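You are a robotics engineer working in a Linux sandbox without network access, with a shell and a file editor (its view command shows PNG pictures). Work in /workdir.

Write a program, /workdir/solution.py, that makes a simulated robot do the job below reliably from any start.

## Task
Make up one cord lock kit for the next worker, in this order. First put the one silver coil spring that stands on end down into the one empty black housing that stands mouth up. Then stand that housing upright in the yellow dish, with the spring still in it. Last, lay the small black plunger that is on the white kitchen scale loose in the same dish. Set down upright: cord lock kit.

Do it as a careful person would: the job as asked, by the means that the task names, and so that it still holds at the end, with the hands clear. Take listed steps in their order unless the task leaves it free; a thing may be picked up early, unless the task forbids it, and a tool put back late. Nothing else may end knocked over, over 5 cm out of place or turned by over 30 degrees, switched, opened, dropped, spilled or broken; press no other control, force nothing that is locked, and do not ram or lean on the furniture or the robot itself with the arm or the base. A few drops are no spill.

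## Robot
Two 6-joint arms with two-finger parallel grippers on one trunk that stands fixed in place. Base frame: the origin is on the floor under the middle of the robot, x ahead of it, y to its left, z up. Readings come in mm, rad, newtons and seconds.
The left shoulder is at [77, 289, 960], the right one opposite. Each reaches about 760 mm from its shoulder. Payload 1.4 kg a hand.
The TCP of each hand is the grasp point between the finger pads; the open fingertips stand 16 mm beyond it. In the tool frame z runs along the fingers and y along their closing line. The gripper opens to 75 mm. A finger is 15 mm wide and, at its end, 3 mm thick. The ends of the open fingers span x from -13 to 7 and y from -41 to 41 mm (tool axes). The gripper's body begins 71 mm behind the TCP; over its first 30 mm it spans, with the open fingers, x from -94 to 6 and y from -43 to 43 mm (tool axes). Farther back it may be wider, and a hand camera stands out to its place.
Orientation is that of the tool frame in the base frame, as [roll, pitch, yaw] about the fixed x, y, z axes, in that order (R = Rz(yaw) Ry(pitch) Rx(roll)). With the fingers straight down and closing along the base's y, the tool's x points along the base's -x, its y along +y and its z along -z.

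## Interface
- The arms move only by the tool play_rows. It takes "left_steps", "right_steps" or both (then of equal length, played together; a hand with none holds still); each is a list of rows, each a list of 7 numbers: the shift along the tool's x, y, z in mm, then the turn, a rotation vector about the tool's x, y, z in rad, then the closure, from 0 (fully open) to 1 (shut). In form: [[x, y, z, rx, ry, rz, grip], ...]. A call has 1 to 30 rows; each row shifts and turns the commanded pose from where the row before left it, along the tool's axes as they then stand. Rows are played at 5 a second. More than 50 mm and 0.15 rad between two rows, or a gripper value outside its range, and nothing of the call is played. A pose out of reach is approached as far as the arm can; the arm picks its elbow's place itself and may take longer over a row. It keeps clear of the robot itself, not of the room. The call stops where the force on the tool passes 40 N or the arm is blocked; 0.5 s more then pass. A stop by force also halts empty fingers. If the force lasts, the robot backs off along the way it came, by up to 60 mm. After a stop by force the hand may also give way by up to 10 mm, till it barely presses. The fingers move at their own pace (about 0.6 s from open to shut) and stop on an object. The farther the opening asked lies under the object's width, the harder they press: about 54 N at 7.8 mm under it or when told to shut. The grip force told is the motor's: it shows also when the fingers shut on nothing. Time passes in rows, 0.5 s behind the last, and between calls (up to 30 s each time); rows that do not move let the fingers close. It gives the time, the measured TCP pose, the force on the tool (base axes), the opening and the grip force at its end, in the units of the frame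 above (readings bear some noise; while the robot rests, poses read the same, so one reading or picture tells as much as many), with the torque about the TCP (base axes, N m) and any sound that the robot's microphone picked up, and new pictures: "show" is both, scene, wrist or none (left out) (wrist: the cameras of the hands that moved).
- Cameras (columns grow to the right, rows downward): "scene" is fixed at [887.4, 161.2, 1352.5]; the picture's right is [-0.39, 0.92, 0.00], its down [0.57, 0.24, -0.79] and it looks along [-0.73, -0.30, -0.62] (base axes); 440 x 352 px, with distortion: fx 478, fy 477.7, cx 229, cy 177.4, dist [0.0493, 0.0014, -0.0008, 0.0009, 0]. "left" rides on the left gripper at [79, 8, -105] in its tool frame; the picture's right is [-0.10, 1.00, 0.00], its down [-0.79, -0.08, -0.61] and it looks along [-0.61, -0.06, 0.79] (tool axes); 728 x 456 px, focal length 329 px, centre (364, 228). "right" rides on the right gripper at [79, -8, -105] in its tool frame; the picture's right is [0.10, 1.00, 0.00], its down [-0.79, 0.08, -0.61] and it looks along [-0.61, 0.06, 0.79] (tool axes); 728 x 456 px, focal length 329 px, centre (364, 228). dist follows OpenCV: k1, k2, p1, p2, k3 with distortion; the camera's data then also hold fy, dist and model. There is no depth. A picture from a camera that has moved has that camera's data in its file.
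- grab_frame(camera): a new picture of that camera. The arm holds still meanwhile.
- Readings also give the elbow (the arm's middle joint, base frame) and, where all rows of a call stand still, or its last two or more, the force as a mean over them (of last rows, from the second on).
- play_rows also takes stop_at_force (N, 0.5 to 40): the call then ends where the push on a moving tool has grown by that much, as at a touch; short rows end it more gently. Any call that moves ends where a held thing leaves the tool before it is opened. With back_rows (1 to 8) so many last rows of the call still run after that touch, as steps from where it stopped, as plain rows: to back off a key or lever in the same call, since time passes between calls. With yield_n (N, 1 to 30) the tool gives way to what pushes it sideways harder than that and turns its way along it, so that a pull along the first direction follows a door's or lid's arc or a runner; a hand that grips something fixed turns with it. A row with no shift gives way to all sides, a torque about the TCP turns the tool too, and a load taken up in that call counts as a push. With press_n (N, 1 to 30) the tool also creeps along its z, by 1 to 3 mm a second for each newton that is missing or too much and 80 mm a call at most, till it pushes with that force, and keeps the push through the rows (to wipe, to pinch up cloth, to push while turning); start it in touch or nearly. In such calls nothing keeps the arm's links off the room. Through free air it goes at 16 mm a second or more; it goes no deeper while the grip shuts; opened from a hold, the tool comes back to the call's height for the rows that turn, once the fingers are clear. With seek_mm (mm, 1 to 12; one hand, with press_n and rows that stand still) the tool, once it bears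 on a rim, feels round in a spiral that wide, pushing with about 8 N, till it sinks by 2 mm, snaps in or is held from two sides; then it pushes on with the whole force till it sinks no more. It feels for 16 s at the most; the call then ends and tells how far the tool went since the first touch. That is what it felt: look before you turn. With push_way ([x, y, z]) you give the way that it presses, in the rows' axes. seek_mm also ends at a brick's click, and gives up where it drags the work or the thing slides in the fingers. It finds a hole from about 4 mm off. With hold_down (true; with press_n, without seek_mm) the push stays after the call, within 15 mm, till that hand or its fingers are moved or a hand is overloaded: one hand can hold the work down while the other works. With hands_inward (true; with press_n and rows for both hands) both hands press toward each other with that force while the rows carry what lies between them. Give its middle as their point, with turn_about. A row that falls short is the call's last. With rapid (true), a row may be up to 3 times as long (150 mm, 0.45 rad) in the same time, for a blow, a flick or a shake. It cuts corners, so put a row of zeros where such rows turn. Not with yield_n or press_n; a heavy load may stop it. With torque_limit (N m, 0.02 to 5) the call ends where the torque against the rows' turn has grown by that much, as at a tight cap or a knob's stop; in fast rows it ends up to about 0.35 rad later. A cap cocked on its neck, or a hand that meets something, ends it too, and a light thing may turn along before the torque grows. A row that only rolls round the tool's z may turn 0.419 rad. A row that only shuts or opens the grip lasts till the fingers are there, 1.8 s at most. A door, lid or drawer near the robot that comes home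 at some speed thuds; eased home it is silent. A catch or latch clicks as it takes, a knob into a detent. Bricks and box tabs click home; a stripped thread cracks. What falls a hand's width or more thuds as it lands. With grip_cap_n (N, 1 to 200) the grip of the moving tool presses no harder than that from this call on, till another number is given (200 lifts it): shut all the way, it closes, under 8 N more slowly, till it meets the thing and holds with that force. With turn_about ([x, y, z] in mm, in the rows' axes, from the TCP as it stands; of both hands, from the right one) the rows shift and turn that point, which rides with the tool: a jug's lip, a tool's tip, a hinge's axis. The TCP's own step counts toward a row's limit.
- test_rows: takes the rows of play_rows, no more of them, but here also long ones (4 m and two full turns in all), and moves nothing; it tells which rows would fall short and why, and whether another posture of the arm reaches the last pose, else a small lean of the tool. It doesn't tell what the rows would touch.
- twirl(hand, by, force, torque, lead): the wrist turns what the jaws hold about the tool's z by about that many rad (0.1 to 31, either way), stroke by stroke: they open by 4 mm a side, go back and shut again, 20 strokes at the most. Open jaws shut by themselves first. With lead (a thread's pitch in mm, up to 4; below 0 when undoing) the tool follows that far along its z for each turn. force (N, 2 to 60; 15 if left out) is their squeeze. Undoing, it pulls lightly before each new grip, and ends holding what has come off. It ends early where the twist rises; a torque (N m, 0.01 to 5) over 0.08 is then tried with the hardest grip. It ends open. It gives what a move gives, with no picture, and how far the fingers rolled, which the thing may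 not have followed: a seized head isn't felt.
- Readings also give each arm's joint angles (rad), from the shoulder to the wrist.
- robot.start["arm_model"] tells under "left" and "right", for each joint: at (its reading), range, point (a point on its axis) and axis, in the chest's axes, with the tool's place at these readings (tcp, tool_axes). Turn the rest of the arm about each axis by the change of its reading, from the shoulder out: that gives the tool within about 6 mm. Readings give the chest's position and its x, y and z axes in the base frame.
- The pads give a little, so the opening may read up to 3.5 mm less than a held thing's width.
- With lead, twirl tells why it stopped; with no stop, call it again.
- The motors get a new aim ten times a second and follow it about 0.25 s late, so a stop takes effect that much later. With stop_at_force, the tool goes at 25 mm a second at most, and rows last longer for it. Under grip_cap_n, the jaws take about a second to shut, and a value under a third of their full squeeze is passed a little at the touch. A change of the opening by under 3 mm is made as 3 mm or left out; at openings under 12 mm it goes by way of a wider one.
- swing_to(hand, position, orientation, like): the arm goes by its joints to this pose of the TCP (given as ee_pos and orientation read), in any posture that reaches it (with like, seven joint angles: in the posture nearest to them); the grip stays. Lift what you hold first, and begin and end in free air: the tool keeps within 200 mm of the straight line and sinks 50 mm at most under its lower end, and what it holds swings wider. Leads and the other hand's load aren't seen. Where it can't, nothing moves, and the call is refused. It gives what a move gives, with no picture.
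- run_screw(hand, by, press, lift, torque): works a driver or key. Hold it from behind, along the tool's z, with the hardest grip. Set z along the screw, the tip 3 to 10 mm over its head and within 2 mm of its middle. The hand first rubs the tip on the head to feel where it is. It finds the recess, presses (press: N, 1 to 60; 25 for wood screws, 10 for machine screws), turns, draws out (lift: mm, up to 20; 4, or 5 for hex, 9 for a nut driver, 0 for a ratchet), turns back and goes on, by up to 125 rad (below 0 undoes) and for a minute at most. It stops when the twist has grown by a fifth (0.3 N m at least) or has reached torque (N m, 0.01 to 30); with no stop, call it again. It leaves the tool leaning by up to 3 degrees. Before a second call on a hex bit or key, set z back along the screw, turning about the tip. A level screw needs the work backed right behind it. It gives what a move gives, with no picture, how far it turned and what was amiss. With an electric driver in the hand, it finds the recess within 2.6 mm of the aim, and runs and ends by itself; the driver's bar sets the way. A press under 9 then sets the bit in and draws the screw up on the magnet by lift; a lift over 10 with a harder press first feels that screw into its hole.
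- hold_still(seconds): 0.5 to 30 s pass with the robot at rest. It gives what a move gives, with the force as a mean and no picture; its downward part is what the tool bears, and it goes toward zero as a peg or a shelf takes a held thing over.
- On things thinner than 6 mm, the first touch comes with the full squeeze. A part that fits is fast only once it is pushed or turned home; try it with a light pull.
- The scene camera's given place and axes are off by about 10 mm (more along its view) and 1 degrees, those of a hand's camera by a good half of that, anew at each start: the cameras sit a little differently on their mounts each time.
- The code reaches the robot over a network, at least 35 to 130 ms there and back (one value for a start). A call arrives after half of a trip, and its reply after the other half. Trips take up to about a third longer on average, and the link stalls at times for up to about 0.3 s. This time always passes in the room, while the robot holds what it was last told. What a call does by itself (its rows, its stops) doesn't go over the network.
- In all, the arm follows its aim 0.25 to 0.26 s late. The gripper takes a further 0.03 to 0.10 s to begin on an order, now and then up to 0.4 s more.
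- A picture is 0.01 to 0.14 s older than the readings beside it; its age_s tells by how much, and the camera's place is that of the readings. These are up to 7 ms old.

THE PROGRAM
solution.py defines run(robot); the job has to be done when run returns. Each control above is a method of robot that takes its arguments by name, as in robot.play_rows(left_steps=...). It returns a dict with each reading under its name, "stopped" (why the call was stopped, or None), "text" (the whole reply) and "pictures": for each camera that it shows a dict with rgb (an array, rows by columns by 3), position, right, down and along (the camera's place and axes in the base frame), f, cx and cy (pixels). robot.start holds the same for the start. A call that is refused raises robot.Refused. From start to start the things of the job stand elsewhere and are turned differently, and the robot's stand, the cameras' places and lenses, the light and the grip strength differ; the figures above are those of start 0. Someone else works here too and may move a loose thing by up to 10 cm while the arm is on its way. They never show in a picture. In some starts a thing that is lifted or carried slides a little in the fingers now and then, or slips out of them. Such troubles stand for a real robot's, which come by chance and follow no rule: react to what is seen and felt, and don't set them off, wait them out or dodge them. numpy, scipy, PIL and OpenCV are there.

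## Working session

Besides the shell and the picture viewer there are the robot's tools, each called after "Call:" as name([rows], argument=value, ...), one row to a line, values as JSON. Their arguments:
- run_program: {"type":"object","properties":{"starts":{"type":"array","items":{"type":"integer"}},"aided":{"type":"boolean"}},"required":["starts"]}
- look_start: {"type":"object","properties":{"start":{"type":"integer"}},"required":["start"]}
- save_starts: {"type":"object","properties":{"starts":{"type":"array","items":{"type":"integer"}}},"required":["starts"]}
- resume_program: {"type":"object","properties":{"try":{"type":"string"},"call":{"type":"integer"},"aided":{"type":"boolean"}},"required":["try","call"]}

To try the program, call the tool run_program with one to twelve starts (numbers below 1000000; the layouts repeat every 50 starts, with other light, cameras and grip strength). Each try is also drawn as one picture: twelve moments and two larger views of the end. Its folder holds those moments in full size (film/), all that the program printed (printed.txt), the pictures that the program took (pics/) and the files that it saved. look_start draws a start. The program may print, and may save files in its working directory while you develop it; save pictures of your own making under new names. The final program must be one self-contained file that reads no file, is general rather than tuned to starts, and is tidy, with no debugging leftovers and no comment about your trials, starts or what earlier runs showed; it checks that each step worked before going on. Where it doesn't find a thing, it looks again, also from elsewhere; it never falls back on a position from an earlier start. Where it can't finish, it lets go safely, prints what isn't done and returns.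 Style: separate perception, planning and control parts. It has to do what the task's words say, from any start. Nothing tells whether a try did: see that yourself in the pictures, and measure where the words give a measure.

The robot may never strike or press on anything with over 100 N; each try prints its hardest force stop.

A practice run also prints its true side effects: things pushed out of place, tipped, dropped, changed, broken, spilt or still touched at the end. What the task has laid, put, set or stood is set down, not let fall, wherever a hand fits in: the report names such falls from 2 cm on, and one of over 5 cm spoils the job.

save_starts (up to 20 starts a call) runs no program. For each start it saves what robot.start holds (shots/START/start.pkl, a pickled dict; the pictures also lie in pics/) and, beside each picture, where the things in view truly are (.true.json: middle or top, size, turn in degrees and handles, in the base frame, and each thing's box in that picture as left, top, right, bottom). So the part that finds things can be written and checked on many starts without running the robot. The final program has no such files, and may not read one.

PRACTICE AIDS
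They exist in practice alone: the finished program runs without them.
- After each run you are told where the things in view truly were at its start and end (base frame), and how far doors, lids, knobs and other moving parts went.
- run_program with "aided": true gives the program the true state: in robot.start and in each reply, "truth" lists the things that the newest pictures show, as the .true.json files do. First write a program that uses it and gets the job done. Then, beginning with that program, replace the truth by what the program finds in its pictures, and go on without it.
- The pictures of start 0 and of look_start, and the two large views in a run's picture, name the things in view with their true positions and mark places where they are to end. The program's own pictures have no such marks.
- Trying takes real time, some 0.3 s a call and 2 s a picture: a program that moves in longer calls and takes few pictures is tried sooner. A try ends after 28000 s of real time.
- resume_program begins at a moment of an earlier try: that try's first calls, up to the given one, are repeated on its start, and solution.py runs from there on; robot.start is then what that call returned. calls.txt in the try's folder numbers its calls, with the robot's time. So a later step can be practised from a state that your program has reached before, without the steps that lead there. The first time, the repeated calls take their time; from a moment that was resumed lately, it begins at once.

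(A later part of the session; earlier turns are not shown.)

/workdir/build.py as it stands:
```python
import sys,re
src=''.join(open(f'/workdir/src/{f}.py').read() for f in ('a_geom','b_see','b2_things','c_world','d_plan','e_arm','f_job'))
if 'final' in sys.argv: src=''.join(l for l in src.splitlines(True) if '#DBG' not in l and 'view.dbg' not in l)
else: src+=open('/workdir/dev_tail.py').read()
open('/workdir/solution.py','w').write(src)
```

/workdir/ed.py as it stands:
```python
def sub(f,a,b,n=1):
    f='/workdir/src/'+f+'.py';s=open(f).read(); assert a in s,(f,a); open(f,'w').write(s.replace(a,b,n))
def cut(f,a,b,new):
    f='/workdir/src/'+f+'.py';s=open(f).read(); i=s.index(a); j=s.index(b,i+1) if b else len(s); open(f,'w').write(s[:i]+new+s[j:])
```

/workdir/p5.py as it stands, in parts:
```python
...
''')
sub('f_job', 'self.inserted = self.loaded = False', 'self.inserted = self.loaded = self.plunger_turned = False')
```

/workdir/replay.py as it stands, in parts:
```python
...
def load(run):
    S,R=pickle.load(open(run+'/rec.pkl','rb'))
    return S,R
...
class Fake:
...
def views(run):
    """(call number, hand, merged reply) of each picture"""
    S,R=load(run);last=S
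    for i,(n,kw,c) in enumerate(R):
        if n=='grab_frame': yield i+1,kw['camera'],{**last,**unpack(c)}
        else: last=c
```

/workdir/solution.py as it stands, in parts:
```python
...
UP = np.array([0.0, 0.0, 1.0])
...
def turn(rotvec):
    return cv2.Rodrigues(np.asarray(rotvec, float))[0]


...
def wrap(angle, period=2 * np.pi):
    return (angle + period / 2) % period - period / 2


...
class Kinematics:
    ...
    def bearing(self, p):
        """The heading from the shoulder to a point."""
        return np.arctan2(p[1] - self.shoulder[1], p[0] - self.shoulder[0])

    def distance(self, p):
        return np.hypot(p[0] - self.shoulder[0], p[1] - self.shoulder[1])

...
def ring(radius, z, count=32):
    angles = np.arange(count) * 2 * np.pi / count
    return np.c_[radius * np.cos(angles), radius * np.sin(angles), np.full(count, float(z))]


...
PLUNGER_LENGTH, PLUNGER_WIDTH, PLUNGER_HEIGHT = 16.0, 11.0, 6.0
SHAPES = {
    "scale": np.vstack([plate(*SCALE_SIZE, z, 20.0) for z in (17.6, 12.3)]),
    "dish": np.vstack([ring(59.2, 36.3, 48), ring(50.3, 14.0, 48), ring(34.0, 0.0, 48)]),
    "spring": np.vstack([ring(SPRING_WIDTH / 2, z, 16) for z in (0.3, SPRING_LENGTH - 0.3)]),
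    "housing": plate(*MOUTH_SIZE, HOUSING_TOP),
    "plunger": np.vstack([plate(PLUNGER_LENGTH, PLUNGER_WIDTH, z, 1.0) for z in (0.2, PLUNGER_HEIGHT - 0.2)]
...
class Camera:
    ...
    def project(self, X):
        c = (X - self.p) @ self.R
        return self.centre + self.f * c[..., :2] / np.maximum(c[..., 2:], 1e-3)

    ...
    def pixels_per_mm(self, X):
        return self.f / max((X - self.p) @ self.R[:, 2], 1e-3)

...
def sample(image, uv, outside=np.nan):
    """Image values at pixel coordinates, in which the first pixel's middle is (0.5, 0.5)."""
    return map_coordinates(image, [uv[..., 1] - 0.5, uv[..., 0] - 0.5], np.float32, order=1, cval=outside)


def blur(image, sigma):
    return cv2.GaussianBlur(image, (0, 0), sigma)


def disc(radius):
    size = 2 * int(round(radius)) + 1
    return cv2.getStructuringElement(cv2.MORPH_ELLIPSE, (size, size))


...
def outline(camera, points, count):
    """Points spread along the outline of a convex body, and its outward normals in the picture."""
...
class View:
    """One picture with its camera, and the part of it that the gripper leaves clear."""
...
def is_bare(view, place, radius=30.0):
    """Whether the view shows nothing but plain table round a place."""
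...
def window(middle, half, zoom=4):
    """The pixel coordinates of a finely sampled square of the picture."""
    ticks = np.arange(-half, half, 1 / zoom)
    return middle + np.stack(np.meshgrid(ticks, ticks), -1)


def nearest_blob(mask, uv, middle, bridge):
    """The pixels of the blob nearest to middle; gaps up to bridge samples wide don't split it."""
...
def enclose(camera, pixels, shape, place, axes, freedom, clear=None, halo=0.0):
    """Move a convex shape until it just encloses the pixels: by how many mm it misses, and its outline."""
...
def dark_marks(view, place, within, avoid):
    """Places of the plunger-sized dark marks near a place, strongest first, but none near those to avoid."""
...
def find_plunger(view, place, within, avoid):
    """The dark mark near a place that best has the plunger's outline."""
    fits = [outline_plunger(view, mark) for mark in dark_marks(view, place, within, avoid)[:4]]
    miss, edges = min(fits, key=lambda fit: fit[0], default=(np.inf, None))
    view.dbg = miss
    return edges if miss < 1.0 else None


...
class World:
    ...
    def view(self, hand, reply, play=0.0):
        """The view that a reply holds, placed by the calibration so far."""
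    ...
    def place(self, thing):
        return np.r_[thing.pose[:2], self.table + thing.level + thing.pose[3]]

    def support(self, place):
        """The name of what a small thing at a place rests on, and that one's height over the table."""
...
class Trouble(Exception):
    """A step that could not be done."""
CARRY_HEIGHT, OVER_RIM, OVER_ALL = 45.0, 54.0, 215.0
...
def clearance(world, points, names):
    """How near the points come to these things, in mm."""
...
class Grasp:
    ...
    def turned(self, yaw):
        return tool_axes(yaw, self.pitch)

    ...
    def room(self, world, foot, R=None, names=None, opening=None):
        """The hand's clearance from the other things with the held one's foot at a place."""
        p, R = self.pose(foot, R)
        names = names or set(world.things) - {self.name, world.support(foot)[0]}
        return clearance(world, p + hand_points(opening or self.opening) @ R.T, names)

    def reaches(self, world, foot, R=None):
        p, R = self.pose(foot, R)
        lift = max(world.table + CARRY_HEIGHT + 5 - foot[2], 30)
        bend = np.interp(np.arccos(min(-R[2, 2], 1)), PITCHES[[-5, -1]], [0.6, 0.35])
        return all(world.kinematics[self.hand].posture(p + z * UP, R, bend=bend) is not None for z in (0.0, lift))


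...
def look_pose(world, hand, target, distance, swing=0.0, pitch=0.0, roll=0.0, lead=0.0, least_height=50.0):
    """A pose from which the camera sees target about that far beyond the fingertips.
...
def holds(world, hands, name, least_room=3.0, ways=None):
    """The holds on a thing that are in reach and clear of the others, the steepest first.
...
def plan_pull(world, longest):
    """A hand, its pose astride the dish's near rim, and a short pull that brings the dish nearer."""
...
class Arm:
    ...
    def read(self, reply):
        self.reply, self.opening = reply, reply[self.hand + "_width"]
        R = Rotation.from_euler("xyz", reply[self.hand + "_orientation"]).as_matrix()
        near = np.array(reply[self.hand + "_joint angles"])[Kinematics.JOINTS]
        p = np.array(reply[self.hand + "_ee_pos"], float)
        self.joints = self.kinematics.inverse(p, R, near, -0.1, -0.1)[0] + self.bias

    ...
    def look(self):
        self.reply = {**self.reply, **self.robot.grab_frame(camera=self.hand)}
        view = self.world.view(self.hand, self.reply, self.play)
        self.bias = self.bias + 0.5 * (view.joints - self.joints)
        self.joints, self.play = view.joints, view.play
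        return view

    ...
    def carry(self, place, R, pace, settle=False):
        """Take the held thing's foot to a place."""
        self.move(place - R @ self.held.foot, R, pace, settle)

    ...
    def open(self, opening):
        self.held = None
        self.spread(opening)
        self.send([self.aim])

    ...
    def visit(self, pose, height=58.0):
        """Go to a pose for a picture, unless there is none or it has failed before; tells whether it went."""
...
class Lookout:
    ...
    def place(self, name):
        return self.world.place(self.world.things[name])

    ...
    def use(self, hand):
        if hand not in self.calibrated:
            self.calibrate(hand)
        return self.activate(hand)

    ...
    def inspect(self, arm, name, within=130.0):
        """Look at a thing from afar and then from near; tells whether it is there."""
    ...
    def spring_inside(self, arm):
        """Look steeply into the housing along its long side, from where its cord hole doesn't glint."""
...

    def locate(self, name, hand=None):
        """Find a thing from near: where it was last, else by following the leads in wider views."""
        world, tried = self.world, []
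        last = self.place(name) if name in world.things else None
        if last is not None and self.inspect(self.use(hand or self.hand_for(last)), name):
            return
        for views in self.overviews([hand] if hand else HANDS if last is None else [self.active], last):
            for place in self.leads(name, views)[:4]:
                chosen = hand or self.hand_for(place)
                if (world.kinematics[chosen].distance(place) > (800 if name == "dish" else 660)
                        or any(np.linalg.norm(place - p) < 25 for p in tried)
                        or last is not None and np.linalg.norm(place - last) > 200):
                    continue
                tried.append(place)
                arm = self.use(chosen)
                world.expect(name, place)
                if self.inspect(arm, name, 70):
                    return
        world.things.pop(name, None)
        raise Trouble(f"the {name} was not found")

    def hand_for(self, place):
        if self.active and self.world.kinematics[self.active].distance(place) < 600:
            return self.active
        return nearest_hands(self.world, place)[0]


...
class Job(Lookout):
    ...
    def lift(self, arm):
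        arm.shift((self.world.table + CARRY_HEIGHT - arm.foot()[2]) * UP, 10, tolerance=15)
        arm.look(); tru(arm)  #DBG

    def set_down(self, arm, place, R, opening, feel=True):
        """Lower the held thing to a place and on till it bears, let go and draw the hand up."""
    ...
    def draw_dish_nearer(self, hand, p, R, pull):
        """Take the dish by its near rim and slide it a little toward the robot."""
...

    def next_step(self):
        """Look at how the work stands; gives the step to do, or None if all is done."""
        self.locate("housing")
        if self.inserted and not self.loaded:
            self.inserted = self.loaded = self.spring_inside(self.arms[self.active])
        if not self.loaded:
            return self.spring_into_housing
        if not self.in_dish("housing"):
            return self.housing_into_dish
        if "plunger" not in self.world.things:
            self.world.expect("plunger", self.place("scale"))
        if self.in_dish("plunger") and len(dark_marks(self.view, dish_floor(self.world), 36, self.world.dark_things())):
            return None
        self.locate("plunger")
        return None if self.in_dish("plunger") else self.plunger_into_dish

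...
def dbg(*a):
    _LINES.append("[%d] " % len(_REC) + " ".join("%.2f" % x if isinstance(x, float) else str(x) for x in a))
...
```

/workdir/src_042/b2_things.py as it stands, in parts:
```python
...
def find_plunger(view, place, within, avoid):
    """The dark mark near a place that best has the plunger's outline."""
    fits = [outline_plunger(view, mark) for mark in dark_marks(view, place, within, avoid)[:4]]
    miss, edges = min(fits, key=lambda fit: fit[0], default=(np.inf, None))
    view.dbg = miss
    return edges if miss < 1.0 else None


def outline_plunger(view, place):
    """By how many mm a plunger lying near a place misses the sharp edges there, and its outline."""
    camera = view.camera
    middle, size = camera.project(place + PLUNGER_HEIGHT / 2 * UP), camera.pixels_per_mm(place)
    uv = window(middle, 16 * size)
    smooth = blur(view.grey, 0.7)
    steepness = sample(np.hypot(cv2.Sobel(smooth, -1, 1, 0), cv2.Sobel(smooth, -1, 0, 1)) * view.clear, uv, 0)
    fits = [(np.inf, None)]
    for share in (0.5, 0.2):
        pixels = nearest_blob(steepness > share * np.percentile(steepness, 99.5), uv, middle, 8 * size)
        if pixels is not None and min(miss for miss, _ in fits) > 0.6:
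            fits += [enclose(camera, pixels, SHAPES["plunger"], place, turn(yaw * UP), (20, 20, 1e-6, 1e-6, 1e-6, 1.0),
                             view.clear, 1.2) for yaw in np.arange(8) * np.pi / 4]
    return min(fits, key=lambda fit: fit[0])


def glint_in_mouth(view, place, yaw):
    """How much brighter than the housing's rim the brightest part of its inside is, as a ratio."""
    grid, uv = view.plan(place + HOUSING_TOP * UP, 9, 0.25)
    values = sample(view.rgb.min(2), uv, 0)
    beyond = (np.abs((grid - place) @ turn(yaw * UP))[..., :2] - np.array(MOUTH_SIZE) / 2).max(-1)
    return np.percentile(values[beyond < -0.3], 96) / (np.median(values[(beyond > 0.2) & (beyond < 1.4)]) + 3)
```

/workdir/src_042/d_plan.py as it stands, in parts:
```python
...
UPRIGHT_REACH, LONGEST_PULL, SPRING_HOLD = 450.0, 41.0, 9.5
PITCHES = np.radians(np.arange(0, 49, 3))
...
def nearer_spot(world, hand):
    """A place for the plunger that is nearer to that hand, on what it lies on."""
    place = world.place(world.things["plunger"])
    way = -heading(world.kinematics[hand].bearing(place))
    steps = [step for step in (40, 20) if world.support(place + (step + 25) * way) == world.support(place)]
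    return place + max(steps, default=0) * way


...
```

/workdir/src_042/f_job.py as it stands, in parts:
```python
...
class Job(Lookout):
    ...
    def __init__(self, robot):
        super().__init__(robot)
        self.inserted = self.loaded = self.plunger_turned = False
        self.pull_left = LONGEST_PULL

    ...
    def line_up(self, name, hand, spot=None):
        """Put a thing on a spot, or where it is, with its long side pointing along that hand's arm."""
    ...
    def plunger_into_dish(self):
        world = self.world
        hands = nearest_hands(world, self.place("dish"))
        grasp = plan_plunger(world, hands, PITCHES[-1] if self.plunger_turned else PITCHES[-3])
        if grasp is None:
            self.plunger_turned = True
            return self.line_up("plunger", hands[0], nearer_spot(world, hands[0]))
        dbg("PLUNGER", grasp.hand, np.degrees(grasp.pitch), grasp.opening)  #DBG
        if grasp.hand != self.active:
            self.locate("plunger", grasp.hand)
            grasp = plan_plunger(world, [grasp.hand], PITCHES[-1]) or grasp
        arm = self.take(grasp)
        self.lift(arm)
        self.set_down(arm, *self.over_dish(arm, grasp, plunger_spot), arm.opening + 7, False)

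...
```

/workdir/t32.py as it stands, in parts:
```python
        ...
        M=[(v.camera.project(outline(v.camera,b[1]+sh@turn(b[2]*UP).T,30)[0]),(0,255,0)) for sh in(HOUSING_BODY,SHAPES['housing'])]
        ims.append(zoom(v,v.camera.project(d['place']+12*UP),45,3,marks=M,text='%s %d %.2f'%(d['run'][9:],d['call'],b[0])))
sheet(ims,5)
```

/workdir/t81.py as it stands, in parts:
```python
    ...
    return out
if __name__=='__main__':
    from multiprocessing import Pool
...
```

```bash
cd /workdir; sed -n 275,300p src/f_job.py; cat t82.py t83.py replay.py; ./lg.sh 042_start309 225 260 mv
```

```text
        least, most = self.HELD_WIDTH[name]
        if not least < arm.opening < most:
            arm.open(grasp.opening)
            world.expect(name, self.place(name), thing.pose[2])
            raise Trouble(f"the grip did not get the {name} right")
        arm.held = held
        del world.things[name]
        return arm

    def lift(self, arm):
        arm.shift((self.world.table + CARRY_HEIGHT - arm.foot()[2]) * UP, 10, tolerance=15)
        arm.look(); tru(arm)  #DBG

    def set_down(self, arm, place, R, opening, feel=True):
        """Lower the held thing to a place and on till it bears, let go and draw the hand up."""
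        arm.carry(place + 8 * UP, R, 6, settle=True)
        for depth in range(0, 13, 3):
            before = (arm.foot() - place)[2]
            arm.carry(place - depth * UP, R, 4)
            height = (arm.foot() - place)[2]
            dbg("set", arm.foot() - place)  #DBG
            if height + depth > 3.5 and before - height < 1.2 or height < 2.5 and not feel:
                break
        held, foot, axes = arm.held, arm.foot(), arm.pose()[1] @ arm.held.axes
        dbg("set", foot - place); arm.look(); tru(arm)  #DBG
        arm.open(opening)
from replay import *
rn='runs/041_start264'
G,job=replay(rn,267,rn+'/solution.py')
globals().update({k:v for k,v in G.items() if not k.startswith('__') and k!='run'})
w=job.world; arm=job.arms[job.active]
place=w.place(w.things['plunger']); print(place)
vs=[w.view(arm.hand,r) for i,h,r in views(rn) if i in (259,268,270)]
pickle.dump(([ (dict(rgb=v.rgb,f=v.f,cx=v.centre[0],cy=v.centre[1],position=v.camera.p,right=v.camera.R[:,0],down=v.camera.R[:,1],along=v.camera.R[:,2]),v.clear) for v in vs],place),open('pl_dark.pkl','wb'))
ims=[]
for v in vs:
    mark=dark_marks(v,place,70,[])[0]
    camera=v.camera
    middle, size = camera.project(mark + PLUNGER_HEIGHT / 2 * UP), camera.pixels_per_mm(mark)
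    uv = window(middle, 16 * size)
    smooth = blur(v.grey, 0.7)
    st = sample(np.hypot(cv2.Sobel(smooth, -1, 1, 0), cv2.Sobel(smooth, -1, 0, 1)) * v.clear, uv, 0)
    miss,e=outline_plunger(v,mark); print(miss,np.median(st),np.percentile(st,99.5),np.degrees(e.yaw))
    a=np.stack([sample(v.rgb[...,c],uv,0) for c in (2,1,0)],-1)*1.8
    b=np.dstack([st/st.max()*255]*3); c=np.dstack([(st>k*np.percentile(st,99.5))*255 for k in (.2,.35,.5)])
    for u in (camera.project(outline(camera,e.place+SHAPES['plunger']@e.axes.T,60)[0])-uv[0,0])*4: cv2.circle(a,tuple(u.astype(int)),0,(0,255,0),-1)
    ims.append(cv2.resize(np.clip(np.hstack([a,b,c]),0,255).astype(np.uint8),(1050,350)))
cv2.imwrite('m.png',np.vstack(ims))
import pickle,numpy as np
from solution import *
vs,place=pickle.load(open('pl_dark.pkl','rb'))
for pic,clear in vs:
    v=View(pic);v.clear=clear
    e=find_plunger(v,place,70,[]); print(v.dbg, e and (e.place,np.degrees(e.yaw)))
import pickle,sys,cv2,numpy as np,subprocess
def load(run):
    S,R=pickle.load(open(run+'/rec.pkl','rb'))
    return S,R
def unpack(c):
    c=dict(c);c['pictures']={k:dict(p,rgb=cv2.imdecode(p['rgb'],1)) for k,p in c['pictures'].items()};return c
class End(BaseException): pass
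class Fake:
    Refused=ValueError
    def __init__(s,run,stop=None): s.start,s.R=load(run);s.i=0;s.stop=stop
    def __getattr__(s,name):
        def call(**kw):
            if s.i>=len(s.R) or s.R[s.i][0]!=name or (s.stop and s.i>=s.stop): raise End()
            s.i+=1;return unpack(s.R[s.i-1][2])
        return call
def replay(run,stop=None,src='/workdir/solution.py'):
    """returns (globals, job) after playing the recorded replies"""
    G={};exec(compile(open(src).read(),'solution.py','exec'),G)
    jobs=[];J=G['Job'];init=J.__init__
    def ini(s,*a): jobs.append(s);init(s,*a)
    J.__init__=ini
    try: G['_main'](G['_Rec'](Fake(run,stop)))
    except End: pass
    return G,jobs[0]
def views(run):
    """(call number, hand, merged reply) of each picture"""
    S,R=load(run);last=S
    for i,(n,kw,c) in enumerate(R):
        if n=='grab_frame': yield i+1,kw['camera'],{**last,**unpack(c)}
        else: last=c
[225] cal left 6 7 [6, 7] [561.7 164.1 3.2 0] 746.96
[227] see plunger [-44.1 -17.2 -0] -178 0.43
[229] see plunger [-0.5 -0.3 -0] -177 0.40
[231] see plunger [-0.6 -1 -0] -176 0.47
[231] TURN plunger left 12.00 [502.2 104.2 766.1]
[233] see plunger [-0.1 3.5 -0] -178 0.36
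[236] see plunger [-1.6 -0.7 -0] -178 0.34
[238] see plunger [ 0 -0.2 -0] -178 0.30
[240] feel plunger 0.02 [ 3.9 -2.1 4.7]
[241] see plunger [-3.5 -0.5 0] 14 0.98
[241] felt 0.69 750.74 [-1.1 0 2.4]
[243] see plunger [-0.8 -1.3 0] 18 0.80
[243] TROUBLE the plunger is no longer where it was
[249] see housing [-0.6 1.5 0] 22 0.75 glint 0.88
[251] see housing [ 1.5 -2.5 0] 18 0.65 glint 0.74
[255] see plunger [ 2.5 -0.9 -0] -178 0.43
[257] see plunger [ 3.2 2.2 -0] -177 0.39
[259] see plunger [-1.1 -2.8 -0] -176 0.49
[259] PLUNGER right 48.00 23.00
```

```bash
cd /workdir; cat lg.sh; ls runs/042_start309; grep -h "see plunger" runs/0{39,40,41,42}_*/dbg.txt | awk '{print $NF}' | sort -n | awk '{a[NR]=$1} END{for(i=1;i<=20;i++) printf "%s ", a[int(NR*i/20)]; print NR}'; grep "see plunger" runs/0{39,40,41,42}_*/dbg.txt | awk '$NF>0.6' 
```

```text
#!/bin/bash
# lg.sh run from to [pattern-to-drop]
awk -v a=$2 -v b=$3 '{n=substr($1,2,length($1)-2)+0; if(n>=a&&n<=b)print}' runs/$1/dbg.txt | grep -vE "${4:-  mv |cal }" | sed -E 's/ +/ /g; s/\.0([] ])/\1/g; s/ D\[[^]]*\] y[^ ]* t[^ ]*//; s/ P\[[^]]*\] y[^ ]* t90//' | cut -c1-170
calls.txt
dbg.txt
film
film.png
pics
printed.txt
rec.pkl
solution.py
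0.26 0.27 0.28 0.29 0.30 0.31 0.32 0.34 0.36 0.38 0.40 0.42 0.43 0.45 0.47 0.48 0.51 0.57 1.27 3.62 405
runs/039_start108/dbg.txt:[207] see plunger NOT FOUND 1.89
runs/039_start108/dbg.txt:[209] see plunger NOT FOUND 2.30
runs/039_start119/dbg.txt:[223] see plunger [ 0.7 -0.8  0.0] 180 0.64
runs/039_start119/dbg.txt:[227] see plunger [ 0.4  0.2 -0.0] 177 0.78
runs/039_start119/dbg.txt:[229] see plunger [ 1.6 -0.4 -0.0] -180 0.82
runs/039_start212/dbg.txt:[185] see plunger NOT FOUND 2.00
runs/039_start212/dbg.txt:[187] see plunger NOT FOUND 1.89
runs/039_start225/dbg.txt:[182] see plunger NOT FOUND 1.67
runs/039_start225/dbg.txt:[184] see plunger NOT FOUND 2.15
runs/039_start225/dbg.txt:[186] see plunger NOT FOUND 2.33
runs/039_start225/dbg.txt:[188] see plunger NOT FOUND 2.34
runs/039_start225/dbg.txt:[190] see plunger NOT FOUND 2.38
runs/040_start217/dbg.txt:[242] see plunger NOT FOUND 1.33
runs/040_start217/dbg.txt:[244] see plunger NOT FOUND 1.31
runs/040_start217/dbg.txt:[248] see plunger NOT FOUND 2.32
runs/041_start201/dbg.txt:[212] see plunger NOT FOUND 1.26
runs/041_start201/dbg.txt:[214] see plunger [ 1.3 -0.1 -0.0] -175 0.78
runs/041_start201/dbg.txt:[216] see plunger [ 0.7 -0.6 -0.0] -175 0.76
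runs/041_start206/dbg.txt:[190] see plunger [ 1.7 -1.1 -0.0] -173 0.73
runs/041_start206/dbg.txt:[193] see plunger NOT FOUND 1.52
runs/041_start206/dbg.txt:[195] see plunger [ 0.9  0.1 -0.0] -173 0.77
runs/041_start206/dbg.txt:[197] see plunger [ 0.1 -0.3 -0.0] -174 0.75
runs/041_start206/dbg.txt:[199] see plunger NOT FOUND 1.06
runs/041_start206/dbg.txt:[201] see plunger [-0.0 -0.1 -0.0] -174 0.76
runs/041_start264/dbg.txt:[248] see plunger NOT FOUND 2.56
runs/041_start264/dbg.txt:[250] see plunger NOT FOUND 2.35
runs/041_start264/dbg.txt:[259] see plunger NOT FOUND 3.62
runs/041_start264/dbg.txt:[261] see plunger NOT FOUND 3.20
runs/041_start264/dbg.txt:[268] see plunger NOT FOUND 1.16
runs/041_start264/dbg.txt:[270] see plunger NOT FOUND 1.16
runs/041_start266/dbg.txt:[232] see plunger NOT FOUND 1.30
runs/041_start266/dbg.txt:[235] see plunger NOT FOUND 1.69
runs/041_start266/dbg.txt:[237] see plunger NOT FOUND 1.34
runs/041_start266/dbg.txt:[239] see plunger NOT FOUND 1.61
runs/042_start281/dbg.txt:[219] see plunger NOT FOUND 1.27
runs/042_start281/dbg.txt:[221] see plunger NOT FOUND 1.27
runs/042_start309/dbg.txt:[241] see plunger [-3.5 -0.5  0.0] 14 0.98
runs/042_start309/dbg.txt:[243] see plunger [-0.8 -1.3  0.0] 18 0.80
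```

```bash
cd /workdir; cat > t84.py <<'E'
import sys
from replay import *
def collect(rn):
    G={};exec(compile(open(rn+'/solution.py').read(),'solution.py','exec'),G)
    out=[];f=G['find_plunger']
    def hook(v,place,within,avoid):
        e=f(v,place,within,avoid)
        out.append((rn,len(G['_REC']),cv2.imencode('.png',v.rgb.astype(np.uint8))[1],dict(f=v.f,cx=v.centre[0],cy=v.centre[1],position=v.camera.p,right=v.camera.R[:,0],down=v.camera.R[:,1],along=v.camera.R[:,2]),np.packbits(v.clear>0.5),place.copy(),within,avoid))
        return e
    G['find_plunger']=hook
    try: G['_main'](G['_Rec'](Fake(rn)))
    except End: pass
    return out
for rn in sys.argv[1:]:
    o=collect('runs/'+rn); pickle.dump(o,open('ds/pl_%s.pkl'%rn,'wb')); print(rn,len(o),flush=True)
E
export OMP_NUM_THREADS=1 OPENBLAS_NUM_THREADS=1
(time python t84.py 039_start108 039_start119 039_start212 039_start225 040_start217 042_start309 042_start316) > o1.txt 2>&1 &
(time python t84.py 041_start201 041_start206 041_start264 041_start266 042_start281 042_start327 042_start272) > o2.txt 2>&1; wait; cat o1.txt o2.txt
```

```text
039_start108 8
039_start119 11
039_start212 8
039_start225 10
040_start217 10
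243 the plunger is no longer where it was
042_start309 21
042_start316 10

real	2m57.487s
user	2m54.941s
sys	0m1.084s
041_start201 11
041_start206 11
239 the right arm was stopped: stopped in row 12 (right hand): the held thing left the tool; the commanded pose is now the measured one
270 the plunger was not found
Not done: the plunger was not found
041_start264 20
041_start266 9
042_start281 12
042_start327 22
042_start272 11

real	3m16.528s
user	3m13.984s
sys	0m1.004s
```

```bash
cd /workdir; cat > t85.py <<'E'
import glob,pickle,sys
from solution import *
D=[x for f in sorted(glob.glob('ds/pl_*.pkl')) for x in pickle.load(open(f,'rb'))]
def mk(x):
    rn,i,png,cam,clear,place,within,avoid=x
    v=View(dict(cam,rgb=cv2.imdecode(png,1))); v.clear=np.unpackbits(clear)[:v.grey.size].reshape(v.grey.shape).astype(np.float32)
    return v
def crop(v,place,e=None,S=200):
    c=v.camera; mid,size=c.project(place+3*UP),c.pixels_per_mm(place)
    t=np.linspace(-20*size,20*size,S); uv=mid+np.stack(np.meshgrid(t,t),-1)
    a=np.stack([sample(v.rgb[...,k],uv,0) for k in (2,1,0)],-1)
    a[...,2]+=40*(sample(v.clear,uv,0)<.5)
    a=np.ascontiguousarray(np.clip(255*(a/max(np.percentile(a,99),1))**.6,0,255).astype(np.uint8))
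    if e is not None:
        for u in (c.project(outline(c,e.place+SHAPES['plunger']@e.axes.T,60)[0])-uv[0,0])*S/(40*size): cv2.circle(a,tuple(u.astype(int)),0,(0,255,0),-1)
    return a
if __name__=='__main__':
    ims=[];ms=[]
    for x in D:
        v=mk(x); e=find_plunger(v,x[5],x[6],x[7]); ms.append(min(v.dbg,9))
        if v.dbg>float(sys.argv[1]):
            a=crop(v,x[5] if e is None else e.place,e); cv2.putText(a,'%s %d %.2f'%(x[0][-3:],x[1],v.dbg),(2,12),0,.45,(0,0,255)); ims.append(a)
    print(len(ims),len(D),np.percentile(ms,[10,50,70,80,90]))
    ims=ims[:42]
    while len(ims)%7: ims.append(ims[0]*0)
    cv2.imwrite('m.png',np.vstack([np.hstack(ims[k:k+7]) for k in range(0,len(ims),7)]))
E
python build.py; time python t85.py 0.6
```

```text
34 174 [0.3 0.4 0.5 0.6 1.3]
real	0m23.649s
user	0m37.221s
sys	0m0.603s
```

View /workdir/m.png

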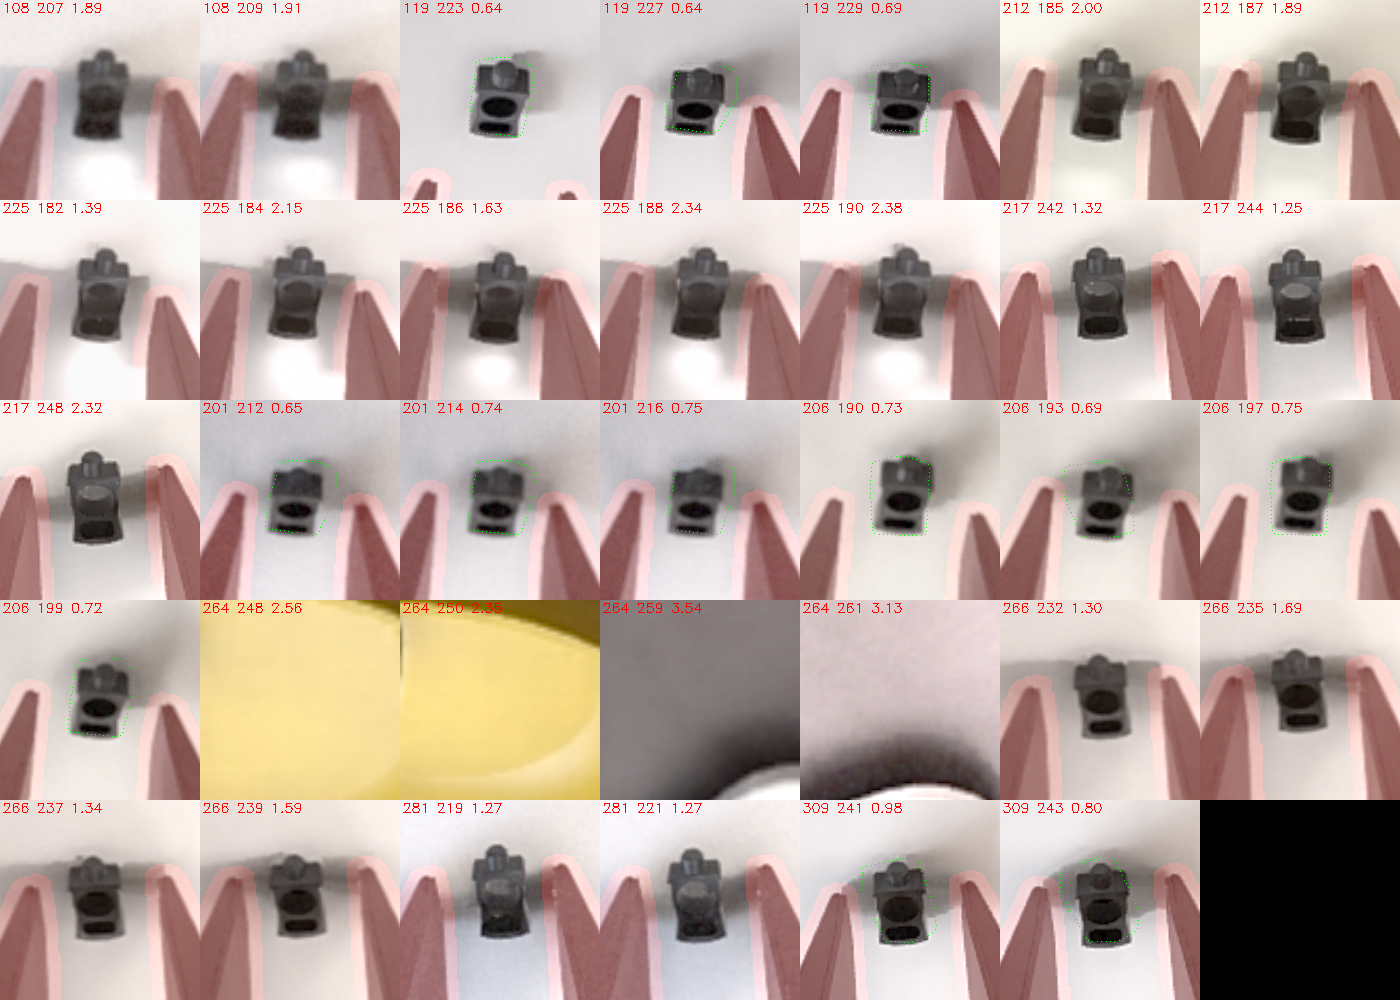

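```bash
cd /workdir; cat > t86.py <<'E'
from t85 import *
import solution
def fits_for(view, place):
    camera = view.camera
    middle, size = camera.project(place + PLUNGER_HEIGHT / 2 * UP), camera.pixels_per_mm(place)
    uv = window(middle, 16 * size)
    smooth = blur(view.grey, 0.7)
    st = sample(np.hypot(cv2.Sobel(smooth, -1, 1, 0), cv2.Sobel(smooth, -1, 0, 1)) * view.clear, uv, 0)
    clear=sample(view.clear,uv,0)>.5
    g=sample(view.grey,uv,255); own=np.percentile(g[np.linalg.norm(uv-middle,axis=-1)<4*size],70); gr=np.percentile(g[clear],80)
    masks=[(st>s*np.percentile(st,99.5),1.2) for s in (.5,.2)]+[(cv2.morphologyEx(((g<own+s*(gr-own))&clear).astype(np.uint8),cv2.MORPH_OPEN,disc(4*size*.7))>0,h) for s,h in((.08,-.6),(.15,-.4),(.25,-.2),(.4,0))]
    out=[]
    for m,h in masks:
        px=nearest_blob(m,uv,middle,8*size if h>1 else 2)
        if px is None: out.append((9,None)); continue
        out.append(min([enclose(camera, px, SHAPES["plunger"], place, turn(yaw * UP), (20, 20, 1e-6, 1e-6, 1e-6, 1.0), view.clear, h) for yaw in np.arange(8) * np.pi / 4],key=lambda f:f[0]))
    return out
R=[]
for x in D:
    v=mk(x); m=dark_marks(v,x[5],x[6],x[7])
    if not len(m): continue
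    f=fits_for(v,m[0]); R.append((x[0][-3:],x[1],[a for a,_ in f],[np.r_[e.place-x[5],np.degrees(e.yaw)] if e else np.zeros(4) for _,e in f]))
pickle.dump(R,open('t86.pkl','wb'))
np.set_printoptions(precision=2,floatmode='fixed')
for r in R:
    if r[2][0]>.55: print(r[0],r[1],np.array(r[2]),[np.round(q[[0,1,3]],1).tolist() for q in np.array(r[3])[[0,2,3,4]]])
M=np.array([r[2] for r in R]);P=np.array([r[3] for r in R])
print(np.percentile(M,[10,50,80,90],axis=0))
ok=M[:,0]<.5
for k in range(1,6):
    g=ok&(M[:,k]<.6); d=P[g,k]-P[g,0]; d[:,3]=wrap(d[:,3],180); print(k,g.sum(),ok.sum(),d.mean(0),d.std(0))
E
python t86.py
```

```text
108 207 [1.89 2.11 1.59 1.01 0.51 0.52] [[5.0, -0.2, -0.2], [3.2, 0.1, -3.5], [1.6, -0.4, -171.5], [0.2, 0.1, 178.5]]
108 209 [2.30 1.91 1.61 1.28  inf  inf] [[7.2, 0.9, -89.0], [3.0, -0.3, -1.0], [2.4, -0.4, -94.2], [0.0, 0.0, 0.0]]
119 208 [0.56 0.60 0.47 0.47 0.46 0.41] [[-34.2, -30.0, -179.0], [-34.4, -29.6, 178.0], [-34.3, -29.7, 177.5], [-34.4, -29.8, 177.6]]
119 223 [0.64 0.86 0.35 0.28 0.28 0.56] [[0.7, -0.8, 179.7], [1.3, -0.9, 178.3], [1.4, -0.9, 178.8], [1.4, -0.9, 178.5]]
119 227 [0.78 0.64 0.96 0.41 0.45 1.00] [[0.4, 0.2, 177.5], [-3.7, 0.2, -0.4], [-0.9, 0.2, -179.2], [-1.7, 0.4, 174.9]]
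119 229 [0.82 0.69 0.98 0.36 0.61 0.93] [[1.6, -0.4, -179.7], [-3.0, 0.0, -0.2], [-0.1, -0.1, 178.8], [-1.4, 1.3, -15.3]]
212 185 [2.00  inf 1.63 0.42 0.36 0.35] [[5.2, -0.5, 83.9], [3.5, 0.6, 179.8], [-0.2, 0.2, 179.8], [-0.2, 0.3, 179.8]]
212 187 [1.89  inf 1.49 1.01  inf  inf] [[7.0, -0.2, -95.6], [3.9, 0.2, 0.6], [1.0, 0.4, -10.0], [0.0, 0.0, 0.0]]
225 182 [1.67 1.39 1.67 1.43 0.41 0.59] [[4.4, -0.0, -0.9], [2.8, 0.3, -3.5], [2.7, 0.1, -4.5], [0.2, -0.0, 178.7]]
225 184 [2.15 2.32 1.49 1.36 0.51 0.46] [[5.7, 0.4, -61.9], [2.5, -0.6, -14.4], [3.0, -0.6, 167.5], [-0.4, -0.4, 175.6]]
225 186 [2.33 1.63 1.47 1.02  inf  inf] [[7.8, 0.6, -64.2], [4.1, 0.1, -12.5], [2.7, -0.4, 106.4], [0.0, 0.0, 0.0]]
225 188 [2.34 2.58 1.47 1.38  inf  inf] [[6.7, 0.8, -63.9], [2.9, 0.3, -13.4], [2.3, 0.0, -0.8], [0.0, 0.0, 0.0]]
225 190 [2.38  inf 1.51  inf  inf  inf] [[6.9, 1.2, -64.8], [2.3, -0.5, 43.0], [0.0, 0.0, 0.0], [0.0, 0.0, 0.0]]
217 242 [2.36  inf 1.80 0.51 0.37  inf] [[6.8, -0.7, 90.3], [4.0, 0.1, 3.7], [-0.3, 0.1, 1.8], [-0.3, 0.3, -179.1]]
217 244 [2.32  inf 1.84 1.66 0.36  inf] [[7.6, -1.4, 89.1], [4.9, -0.8, 3.7], [4.4, -0.7, 3.1], [0.4, -0.6, -178.7]]
217 248 [2.32  inf 1.81 1.39 0.33  inf] [[8.0, -1.8, 89.6], [5.1, -0.9, 3.0], [3.7, -0.7, 1.8], [0.7, -0.8, -179.8]]
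201 212 [1.26 0.65 0.51 0.46 0.58 0.68] [[1.0, 1.1, 165.3], [-2.7, 0.3, 178.2], [-2.7, 0.3, 177.8], [-3.5, 0.5, 176.8]]
201 214 [0.78 0.74 0.56 0.48 0.43 0.68] [[1.3, -0.1, -175.0], [-0.4, 0.5, 179.3], [-0.3, 0.5, 178.5], [-0.6, 0.6, 177.2]]
201 216 [0.76 0.75 0.56 0.48 0.53 0.70] [[0.7, -0.6, -175.1], [-1.1, 0.1, 178.1], [-1.0, 0.1, 177.7], [-1.6, 0.3, 176.9]]
206 190 [0.73 0.78 0.57 0.47 0.42 0.53] [[1.7, -1.1, -172.7], [0.3, -0.3, -179.0], [0.5, -0.3, -179.6], [0.3, -0.3, 179.5]]
206 193 [1.52 0.69 0.60 0.46 0.54 0.83] [[4.3, 0.4, -3.4], [-2.5, 0.4, -179.1], [-2.4, 0.4, -179.3], [-3.2, 1.3, 170.5]]
206 195 [0.77 0.58 1.14 0.46 0.45 0.80] [[0.9, 0.1, -172.8], [-3.8, 0.8, -0.8], [-1.1, 0.9, -179.8], [-1.6, 1.2, 177.3]]
206 197 [0.75 0.77 0.60 0.49 0.49 0.58] [[0.1, -0.3, -173.6], [-1.3, 0.4, -178.8], [-1.2, 0.4, -179.3], [-1.6, 0.5, 179.4]]
206 199 [1.06 0.72 0.59 0.46 0.43 0.65] [[1.3, -0.5, -164.5], [-1.5, 0.4, -178.3], [-1.4, 0.4, -178.9], [-1.9, 0.8, 173.8]]
206 201 [0.76 0.37 0.58 0.44 0.49 0.86] [[-0.0, -0.1, -173.9], [-1.6, 0.6, -179.0], [-1.4, 0.5, -179.4], [-2.1, 0.7, 179.2]]
264 248 [4.35 4.36 5.43 5.09 4.73 4.86] [[-43.0, 100.1, 175.9], [-47.7, 93.9, -177.9], [-48.7, 93.1, -12.9], [-48.5, 90.5, 168.8]]
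264 250 [4.08 3.88 2.29 3.58 4.35 4.67] [[10.7, 104.2, -6.7], [-4.7, 85.4, -176.3], [-2.5, 84.7, -175.8], [-0.3, 86.1, -162.1]]
264 259 [3.62 3.54 4.04 3.90 4.19 4.88] [[10.6, 25.3, -17.9], [7.1, 20.3, -3.6], [7.6, 19.4, 152.3], [4.6, 18.4, -20.8]]
264 261 [3.20 3.13 3.08 3.07 3.40 4.22] [[13.7, 27.5, 158.7], [9.7, 18.6, 158.3], [9.1, 17.4, 158.1], [7.5, 14.0, 157.3]]
264 268 [1.16 0.42 1.36 1.38 1.66 3.69] [[-25.3, -23.1, -18.4], [-26.5, -26.6, 143.7], [-26.6, -26.6, 143.1], [-26.9, -27.2, 140.4]]
264 270 [1.16 0.50 1.60 3.46 3.54 3.61] [[-24.1, -25.6, -19.8], [-23.9, -30.3, 147.2], [-20.3, -28.3, -2.5], [-20.1, -27.6, 0.1]]
266 232 [1.30 1.81 1.32 0.62 0.40 0.61] [[-2.0, 1.1, 96.1], [-3.3, 0.5, 2.4], [-0.3, 0.6, -177.5], [0.1, 0.6, -178.1]]
266 235 [1.69 2.03 1.30 0.65  inf  inf] [[4.1, 0.1, 3.2], [0.5, -0.1, 4.0], [-2.0, 0.0, -177.2], [0.0, 0.0, 0.0]]
266 237 [1.34 2.02 1.10 0.66 0.72 0.77] [[4.9, -0.9, 5.0], [1.8, -0.7, -176.5], [-0.0, -0.7, -177.4], [0.1, -0.1, -177.5]]
266 239 [1.61 2.15 0.66 0.58  inf  inf] [[5.4, -0.1, 2.5], [-0.6, -0.4, 2.2], [-0.3, -0.6, -177.0], [0.0, 0.0, 0.0]]
272 216 [0.57 0.32 0.50 0.50 0.50 0.46] [[0.5, 0.8, -179.4], [0.4, 1.0, 179.6], [0.4, 1.0, 179.6], [0.5, 1.0, 179.7]]
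281 219 [2.25  inf 1.97 1.26 0.42  inf] [[6.0, -0.5, 87.8], [4.0, 0.1, 3.0], [2.4, 1.4, 98.0], [-0.5, 0.5, -179.0]]
281 221 [2.23  inf 1.94 1.75 0.35  inf] [[6.8, -1.4, 64.5], [4.9, -0.7, 1.7], [4.2, -0.4, -0.1], [0.3, -0.3, -179.1]]
281 225 [2.23 0.44 1.90 1.65 0.39 0.54] [[6.2, -0.9, 74.8], [4.1, 0.2, 1.3], [3.3, 0.3, 0.2], [-0.2, 0.4, -179.3]]
309 241 [1.98 0.98 1.41 0.62 0.37 0.85] [[5.1, -0.6, 40.7], [1.0, -0.1, -2.7], [-2.1, -0.5, -178.7], [-1.5, -0.4, -178.6]]
309 243 [1.70 0.80 0.61 0.58 0.56 0.96] [[8.1, -0.9, -162.6], [0.9, -0.6, 2.1], [1.2, -0.6, -178.4], [0.9, -0.6, 4.4]]
327 225 [0.62 0.28 0.73 0.72 0.69 0.63] [[1.6, 2.3, -143.3], [1.2, 2.2, -144.4], [1.2, 2.2, -143.8], [1.2, 2.1, -143.8]]
[[0.30 0.25 0.40 0.37 0.33 0.32]
 [0.43 0.60 0.67 0.50 0.42 0.41]
 [0.76 0.99 1.69 0.74 0.54 0.65]
 [1.89 2.13 1.93 1.48 0.63 2.83]]
1 72 118 [-0.63 -0.01  0.00 -0.80] [0.88 0.39 0.00 3.41]
2 58 118 [-0.66 -0.48  0.00  0.79] [0.80 1.17 0.00 4.24]
3 86 118 [-0.56 -0.32 -0.00  0.01] [0.69 0.92 0.00 3.16]
4 115 118 [-0.54 -0.17 -0.00  0.05] [0.82 0.63 0.00 2.76]
5 112 118 [-0.64 -0.20  0.00  0.18] [1.00 0.90 0.00 6.00]
```

```bash
cd /workdir; python - <<'E'
from ed import *
cut('b2_things','def outline_plunger','def glint_in_mouth','''def outline_plunger(view, place):
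    """By how many mm a plunger lying near a place misses the sharp edges or the dark patch there, and its outline."""
    camera = view.camera
    middle, size = camera.project(place + PLUNGER_HEIGHT / 2 * UP), camera.pixels_per_mm(place)
    uv = window(middle, 16 * size)
    smooth, grey = blur(view.grey, 0.7), sample(view.grey + 255 * (1 - view.clear), uv, 255)
    steepness = sample(np.hypot(cv2.Sobel(smooth, -1, 1, 0), cv2.Sobel(smooth, -1, 0, 1)) * view.clear, uv, 0)
    own, ground = np.percentile(grey[np.linalg.norm(uv - middle, axis=-1) < 4 * size], 70), np.median(grey)

    def sharp(share):
        return nearest_blob(steepness > share * np.percentile(steepness, 99.5), uv, middle, 8 * size), 1.2

    def dark(share):
        mask = (grey < own + share * (ground - own)).astype(np.uint8)
        return nearest_blob(cv2.morphologyEx(mask, cv2.MORPH_OPEN, disc(2.8 * size)) > 0, uv, middle, 2), -0.3

    fits = [(np.inf, None)]
    for pixels, halo in (sharp(0.5), dark(0.27), dark(0.16), sharp(0.2)):
        if pixels is not None and min(miss for miss, _ in fits) > 0.55:
            fits += [enclose(camera, pixels, SHAPES["plunger"], place, turn(yaw * UP), (20, 20, 1e-6, 1e-6, 1e-6, 1.0),
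                             view.clear, halo) for yaw in np.arange(8) * np.pi / 4]
    return min(fits, key=lambda fit: fit[0])


''')
sub('b2_things','return edges if miss < 1.0 else None','return edges if miss < 0.8 else None')
sub('f_job','''            self.plunger_turned = True
            return self.line_up("plunger", hands[0], nearer_spot(world, hands[0]))
''','''            self.plunger_turns += 1
            return self.line_up("plunger", hands[0], nearer_spot(world, hands[0]))
''')
sub('f_job','PITCHES[-1] if self.plunger_turned else PITCHES[-3]','PITCHES[-1] if self.plunger_turns > 1 else PITCHES[-3]')
sub('f_job','''        self.inserted = self.loaded = self.plunger_turned = False
        self.pull_left = LONGEST_PULL''','''        self.inserted = self.loaded = False
        self.pull_left, self.plunger_turns = LONGEST_PULL, 0''')
E
python build.py; time python t85.py 0.55; python t83.py
```

```text
12 174 [0.3 0.4 0.4 0.5 0.5]
0.5034880303708522 (array([ 512.1, -100.2,  751.1]), -20.017406269328287)
0.4242523250108362 (array([ 511.1, -103.2,  751.1]), -18.402326462431997)
0.49908088038095927 (array([ 512.7, -106.0,  751.1]), -18.117927254452855)
real	0m48.859s
user	1m22.849s
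sys	0m2.448s
```

View /workdir/m.png

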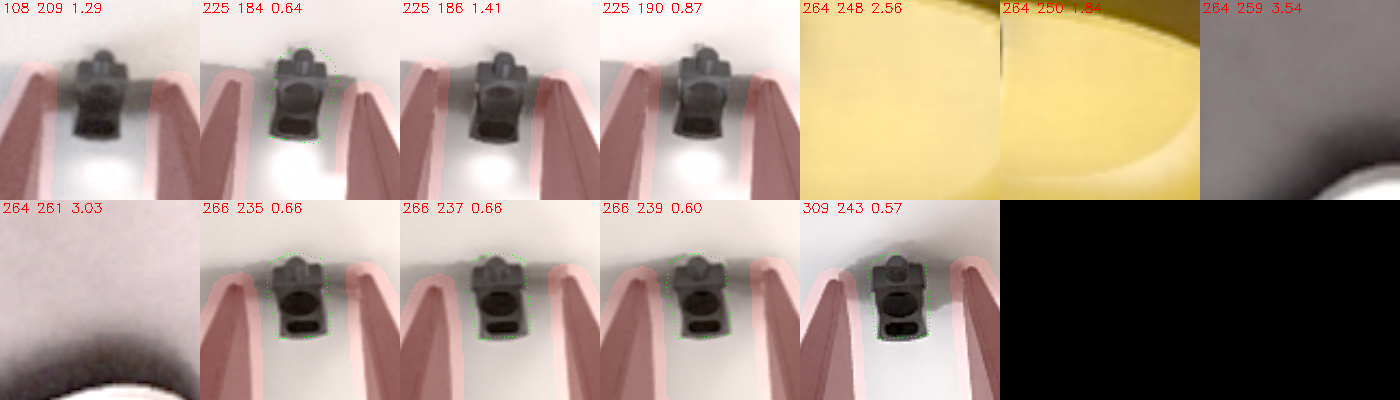

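```bash
cd /workdir; python - <<'E'
from ed import *
sub('f_job','''    def locate(self, name, hand=None):
        """Find a thing from near: where it was last, else by following the leads in wider views."""
''','''    def locate(self, name, hand=None):
        if not self.search(name, hand):
            raise Trouble(f"the {name} was not found")

    def search(self, name, hand=None):
        """Look for a thing where it was last, then follow the leads in wider views; tells whether it was found."""
''')
sub('f_job','''self.inspect(self.use(hand or self.hand_for(last)), name):
            return
''','''self.inspect(self.use(hand or self.hand_for(last)), name):
            return True
''')
sub('f_job','''                if self.inspect(arm, name, 70):
                    return
        world.things.pop(name, None)
        raise Trouble(f"the {name} was not found")
''','''                if self.inspect(arm, name, 70):
                    return True
        world.things.pop(name, None)
        return False
''')
sub('f_job','''            self.inserted = self.loaded = self.spring_inside(self.arms[self.active])
''','''            self.inserted = self.loaded = self.spring_is_in()
''')
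sub('f_job','''    def next_step(self):''','''    def spring_is_in(self):
        """Whether the spring that was let go in the mouth shows inside the housing, or at least nowhere else."""
        if self.spring_inside(self.arms[self.active]):
            return True
        if self.search("spring"):
            return False
        print("Not confirmed: the spring was let go in the housing, but can't be seen in it")
        return True

    def next_step(self):''')
E
cat > dev_mover.py <<'E'

_take, _over = Job.take, Job.over_dish
_EV = {}
def _spot(job, name, hand):
    w = job.world; place = job.place(name)
    arm = job.use(hand)
    c = [s for s in place + np.vstack([ring(r, 0, 24) for r in (85, 65, 50)]) if s[0] > 310 and 280 < w.kinematics[hand].distance(s) < 500
         and (w.support(s)[0] == "scale" and all(w.support(s + d)[0] == "scale" for d in ring(35, 0, 8)) if name == "plunger" else clearance(w, s[None], {"spring", "housing", "scale", "dish"} - {name}) > 45)]
    rng = np.random.default_rng(_EV["seed"]); rng.shuffle(c)
    if name == "plunger": return c[0] if c else None
    for s in c[:5]:
        if arm.visit(look_pose(w, hand, s, 160, lead=0.22)):
            v = arm.look()
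            for s in c:
                if is_bare(v, s): return s
def _move(job, name, hand, turnby):
    w = job.world; old = w.things[name]; _EV["busy"] = True
    try:
        if name == "dish":
            plan = plan_pull(w, 41.0)
            if plan: job.draw_dish_nearer(*plan); job.pull_left = 41.0
        else:
            s = _spot(job, name, hand)
            if s is None: dbg("NO SPOT"); return
            job.locate(name, hand)
            g = next(holds(w, [hand], name))
            yaw = next((y for y in (w.kinematics[hand].bearing(s) + turnby, w.kinematics[hand].bearing(s)) if g.reaches(w, s, g.turned(y)) and g.room(w, s, g.turned(y)) > 2), None)
            if yaw is None: dbg("NO YAW"); return
            arm = _take(job, g); job.lift(arm); s[2] = arm.held.origin[0][2]
            arm.carry(np.r_[s[:2], w.table + CARRY_HEIGHT], g.turned(yaw), 22)
            job.set_down(arm, s, g.turned(yaw), 22)
        dbg("MOVED", name, job.place(name) - w.place(old)); print(len(_REC), "MOVED", name, job.place(name) - w.place(old))
        w.things[name] = old
    finally: _EV["busy"] = False
def take(job, grasp):
    if "seed" not in _EV: _EV["seed"] = int(abs(job.robot.start["left_ee_pos"][0]) * 10); print("kind", _EV["seed"] % 2)
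    kind = _EV["seed"] % 2
    key = grasp.name + str(job.loaded)
    if not _EV.get("busy") and key not in _EV:
        _EV[key] = 1
        if key == "springFalse": _move(job, "spring" if kind else "housing", grasp.hand, 0.6 * (_EV["seed"] // 2 % 2) * (1 - kind))
        if key == "housingTrue": _move(job, "housing" if kind else "dish", grasp.hand, 0.5)
        if key == "plungerTrue" and not kind: _move(job, "plunger", grasp.hand, 0.7)
    return _take(job, grasp)
def over(job, arm, grasp, f):
    if grasp.name == "plunger" and _EV["seed"] % 2 and "drop" not in _EV:
        _EV["drop"] = 1; print(len(_REC), "DROP")
        job.robot.play_rows(**{arm.hand + "_steps": [[0] * 6 + [0.7]] * 2 + [[0] * 6 + [1.0]] * 3})
    return _over(job, arm, grasp, f)
Job.take, Job.over_dish = take, over
E
python - <<'E'
s=open('/workdir/build.py').read()
s=s.replace("open('/workdir/solution.py','w')","if 'mover' in sys.argv: src+=open('/workdir/dev_mover.py').read()\nopen('/workdir/solution.py','w')")
open('/workdir/build.py','w').write(s)
E
python build.py mover; python -c "import solution"; python - <<'E'
import pickle
for s in range(35):
    try: S=pickle.load(open(f'/workdir/shots/{s}/start.pkl','rb')); print(s,int(abs(S['left_ee_pos'][0])*10)%4,end='; ')
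    except Exception as e: pass
E
```

```text
0 0; 1 0; 2 0; 3 3; 4 0; 5 2; 6 2; 7 0; 8 3; 9 1; 10 3; 11 0; 12 0; 13 1; 14 2; 15 3; 16 3; 17 0; 18 0; 19 2; 20 1; 21 2; 22 3; 23 2; 24 1; 25 2; 26 0; 27 3; 28 2; 29 0; 30 0; 31 0; 32 1; 33 1; 34 1; 
```

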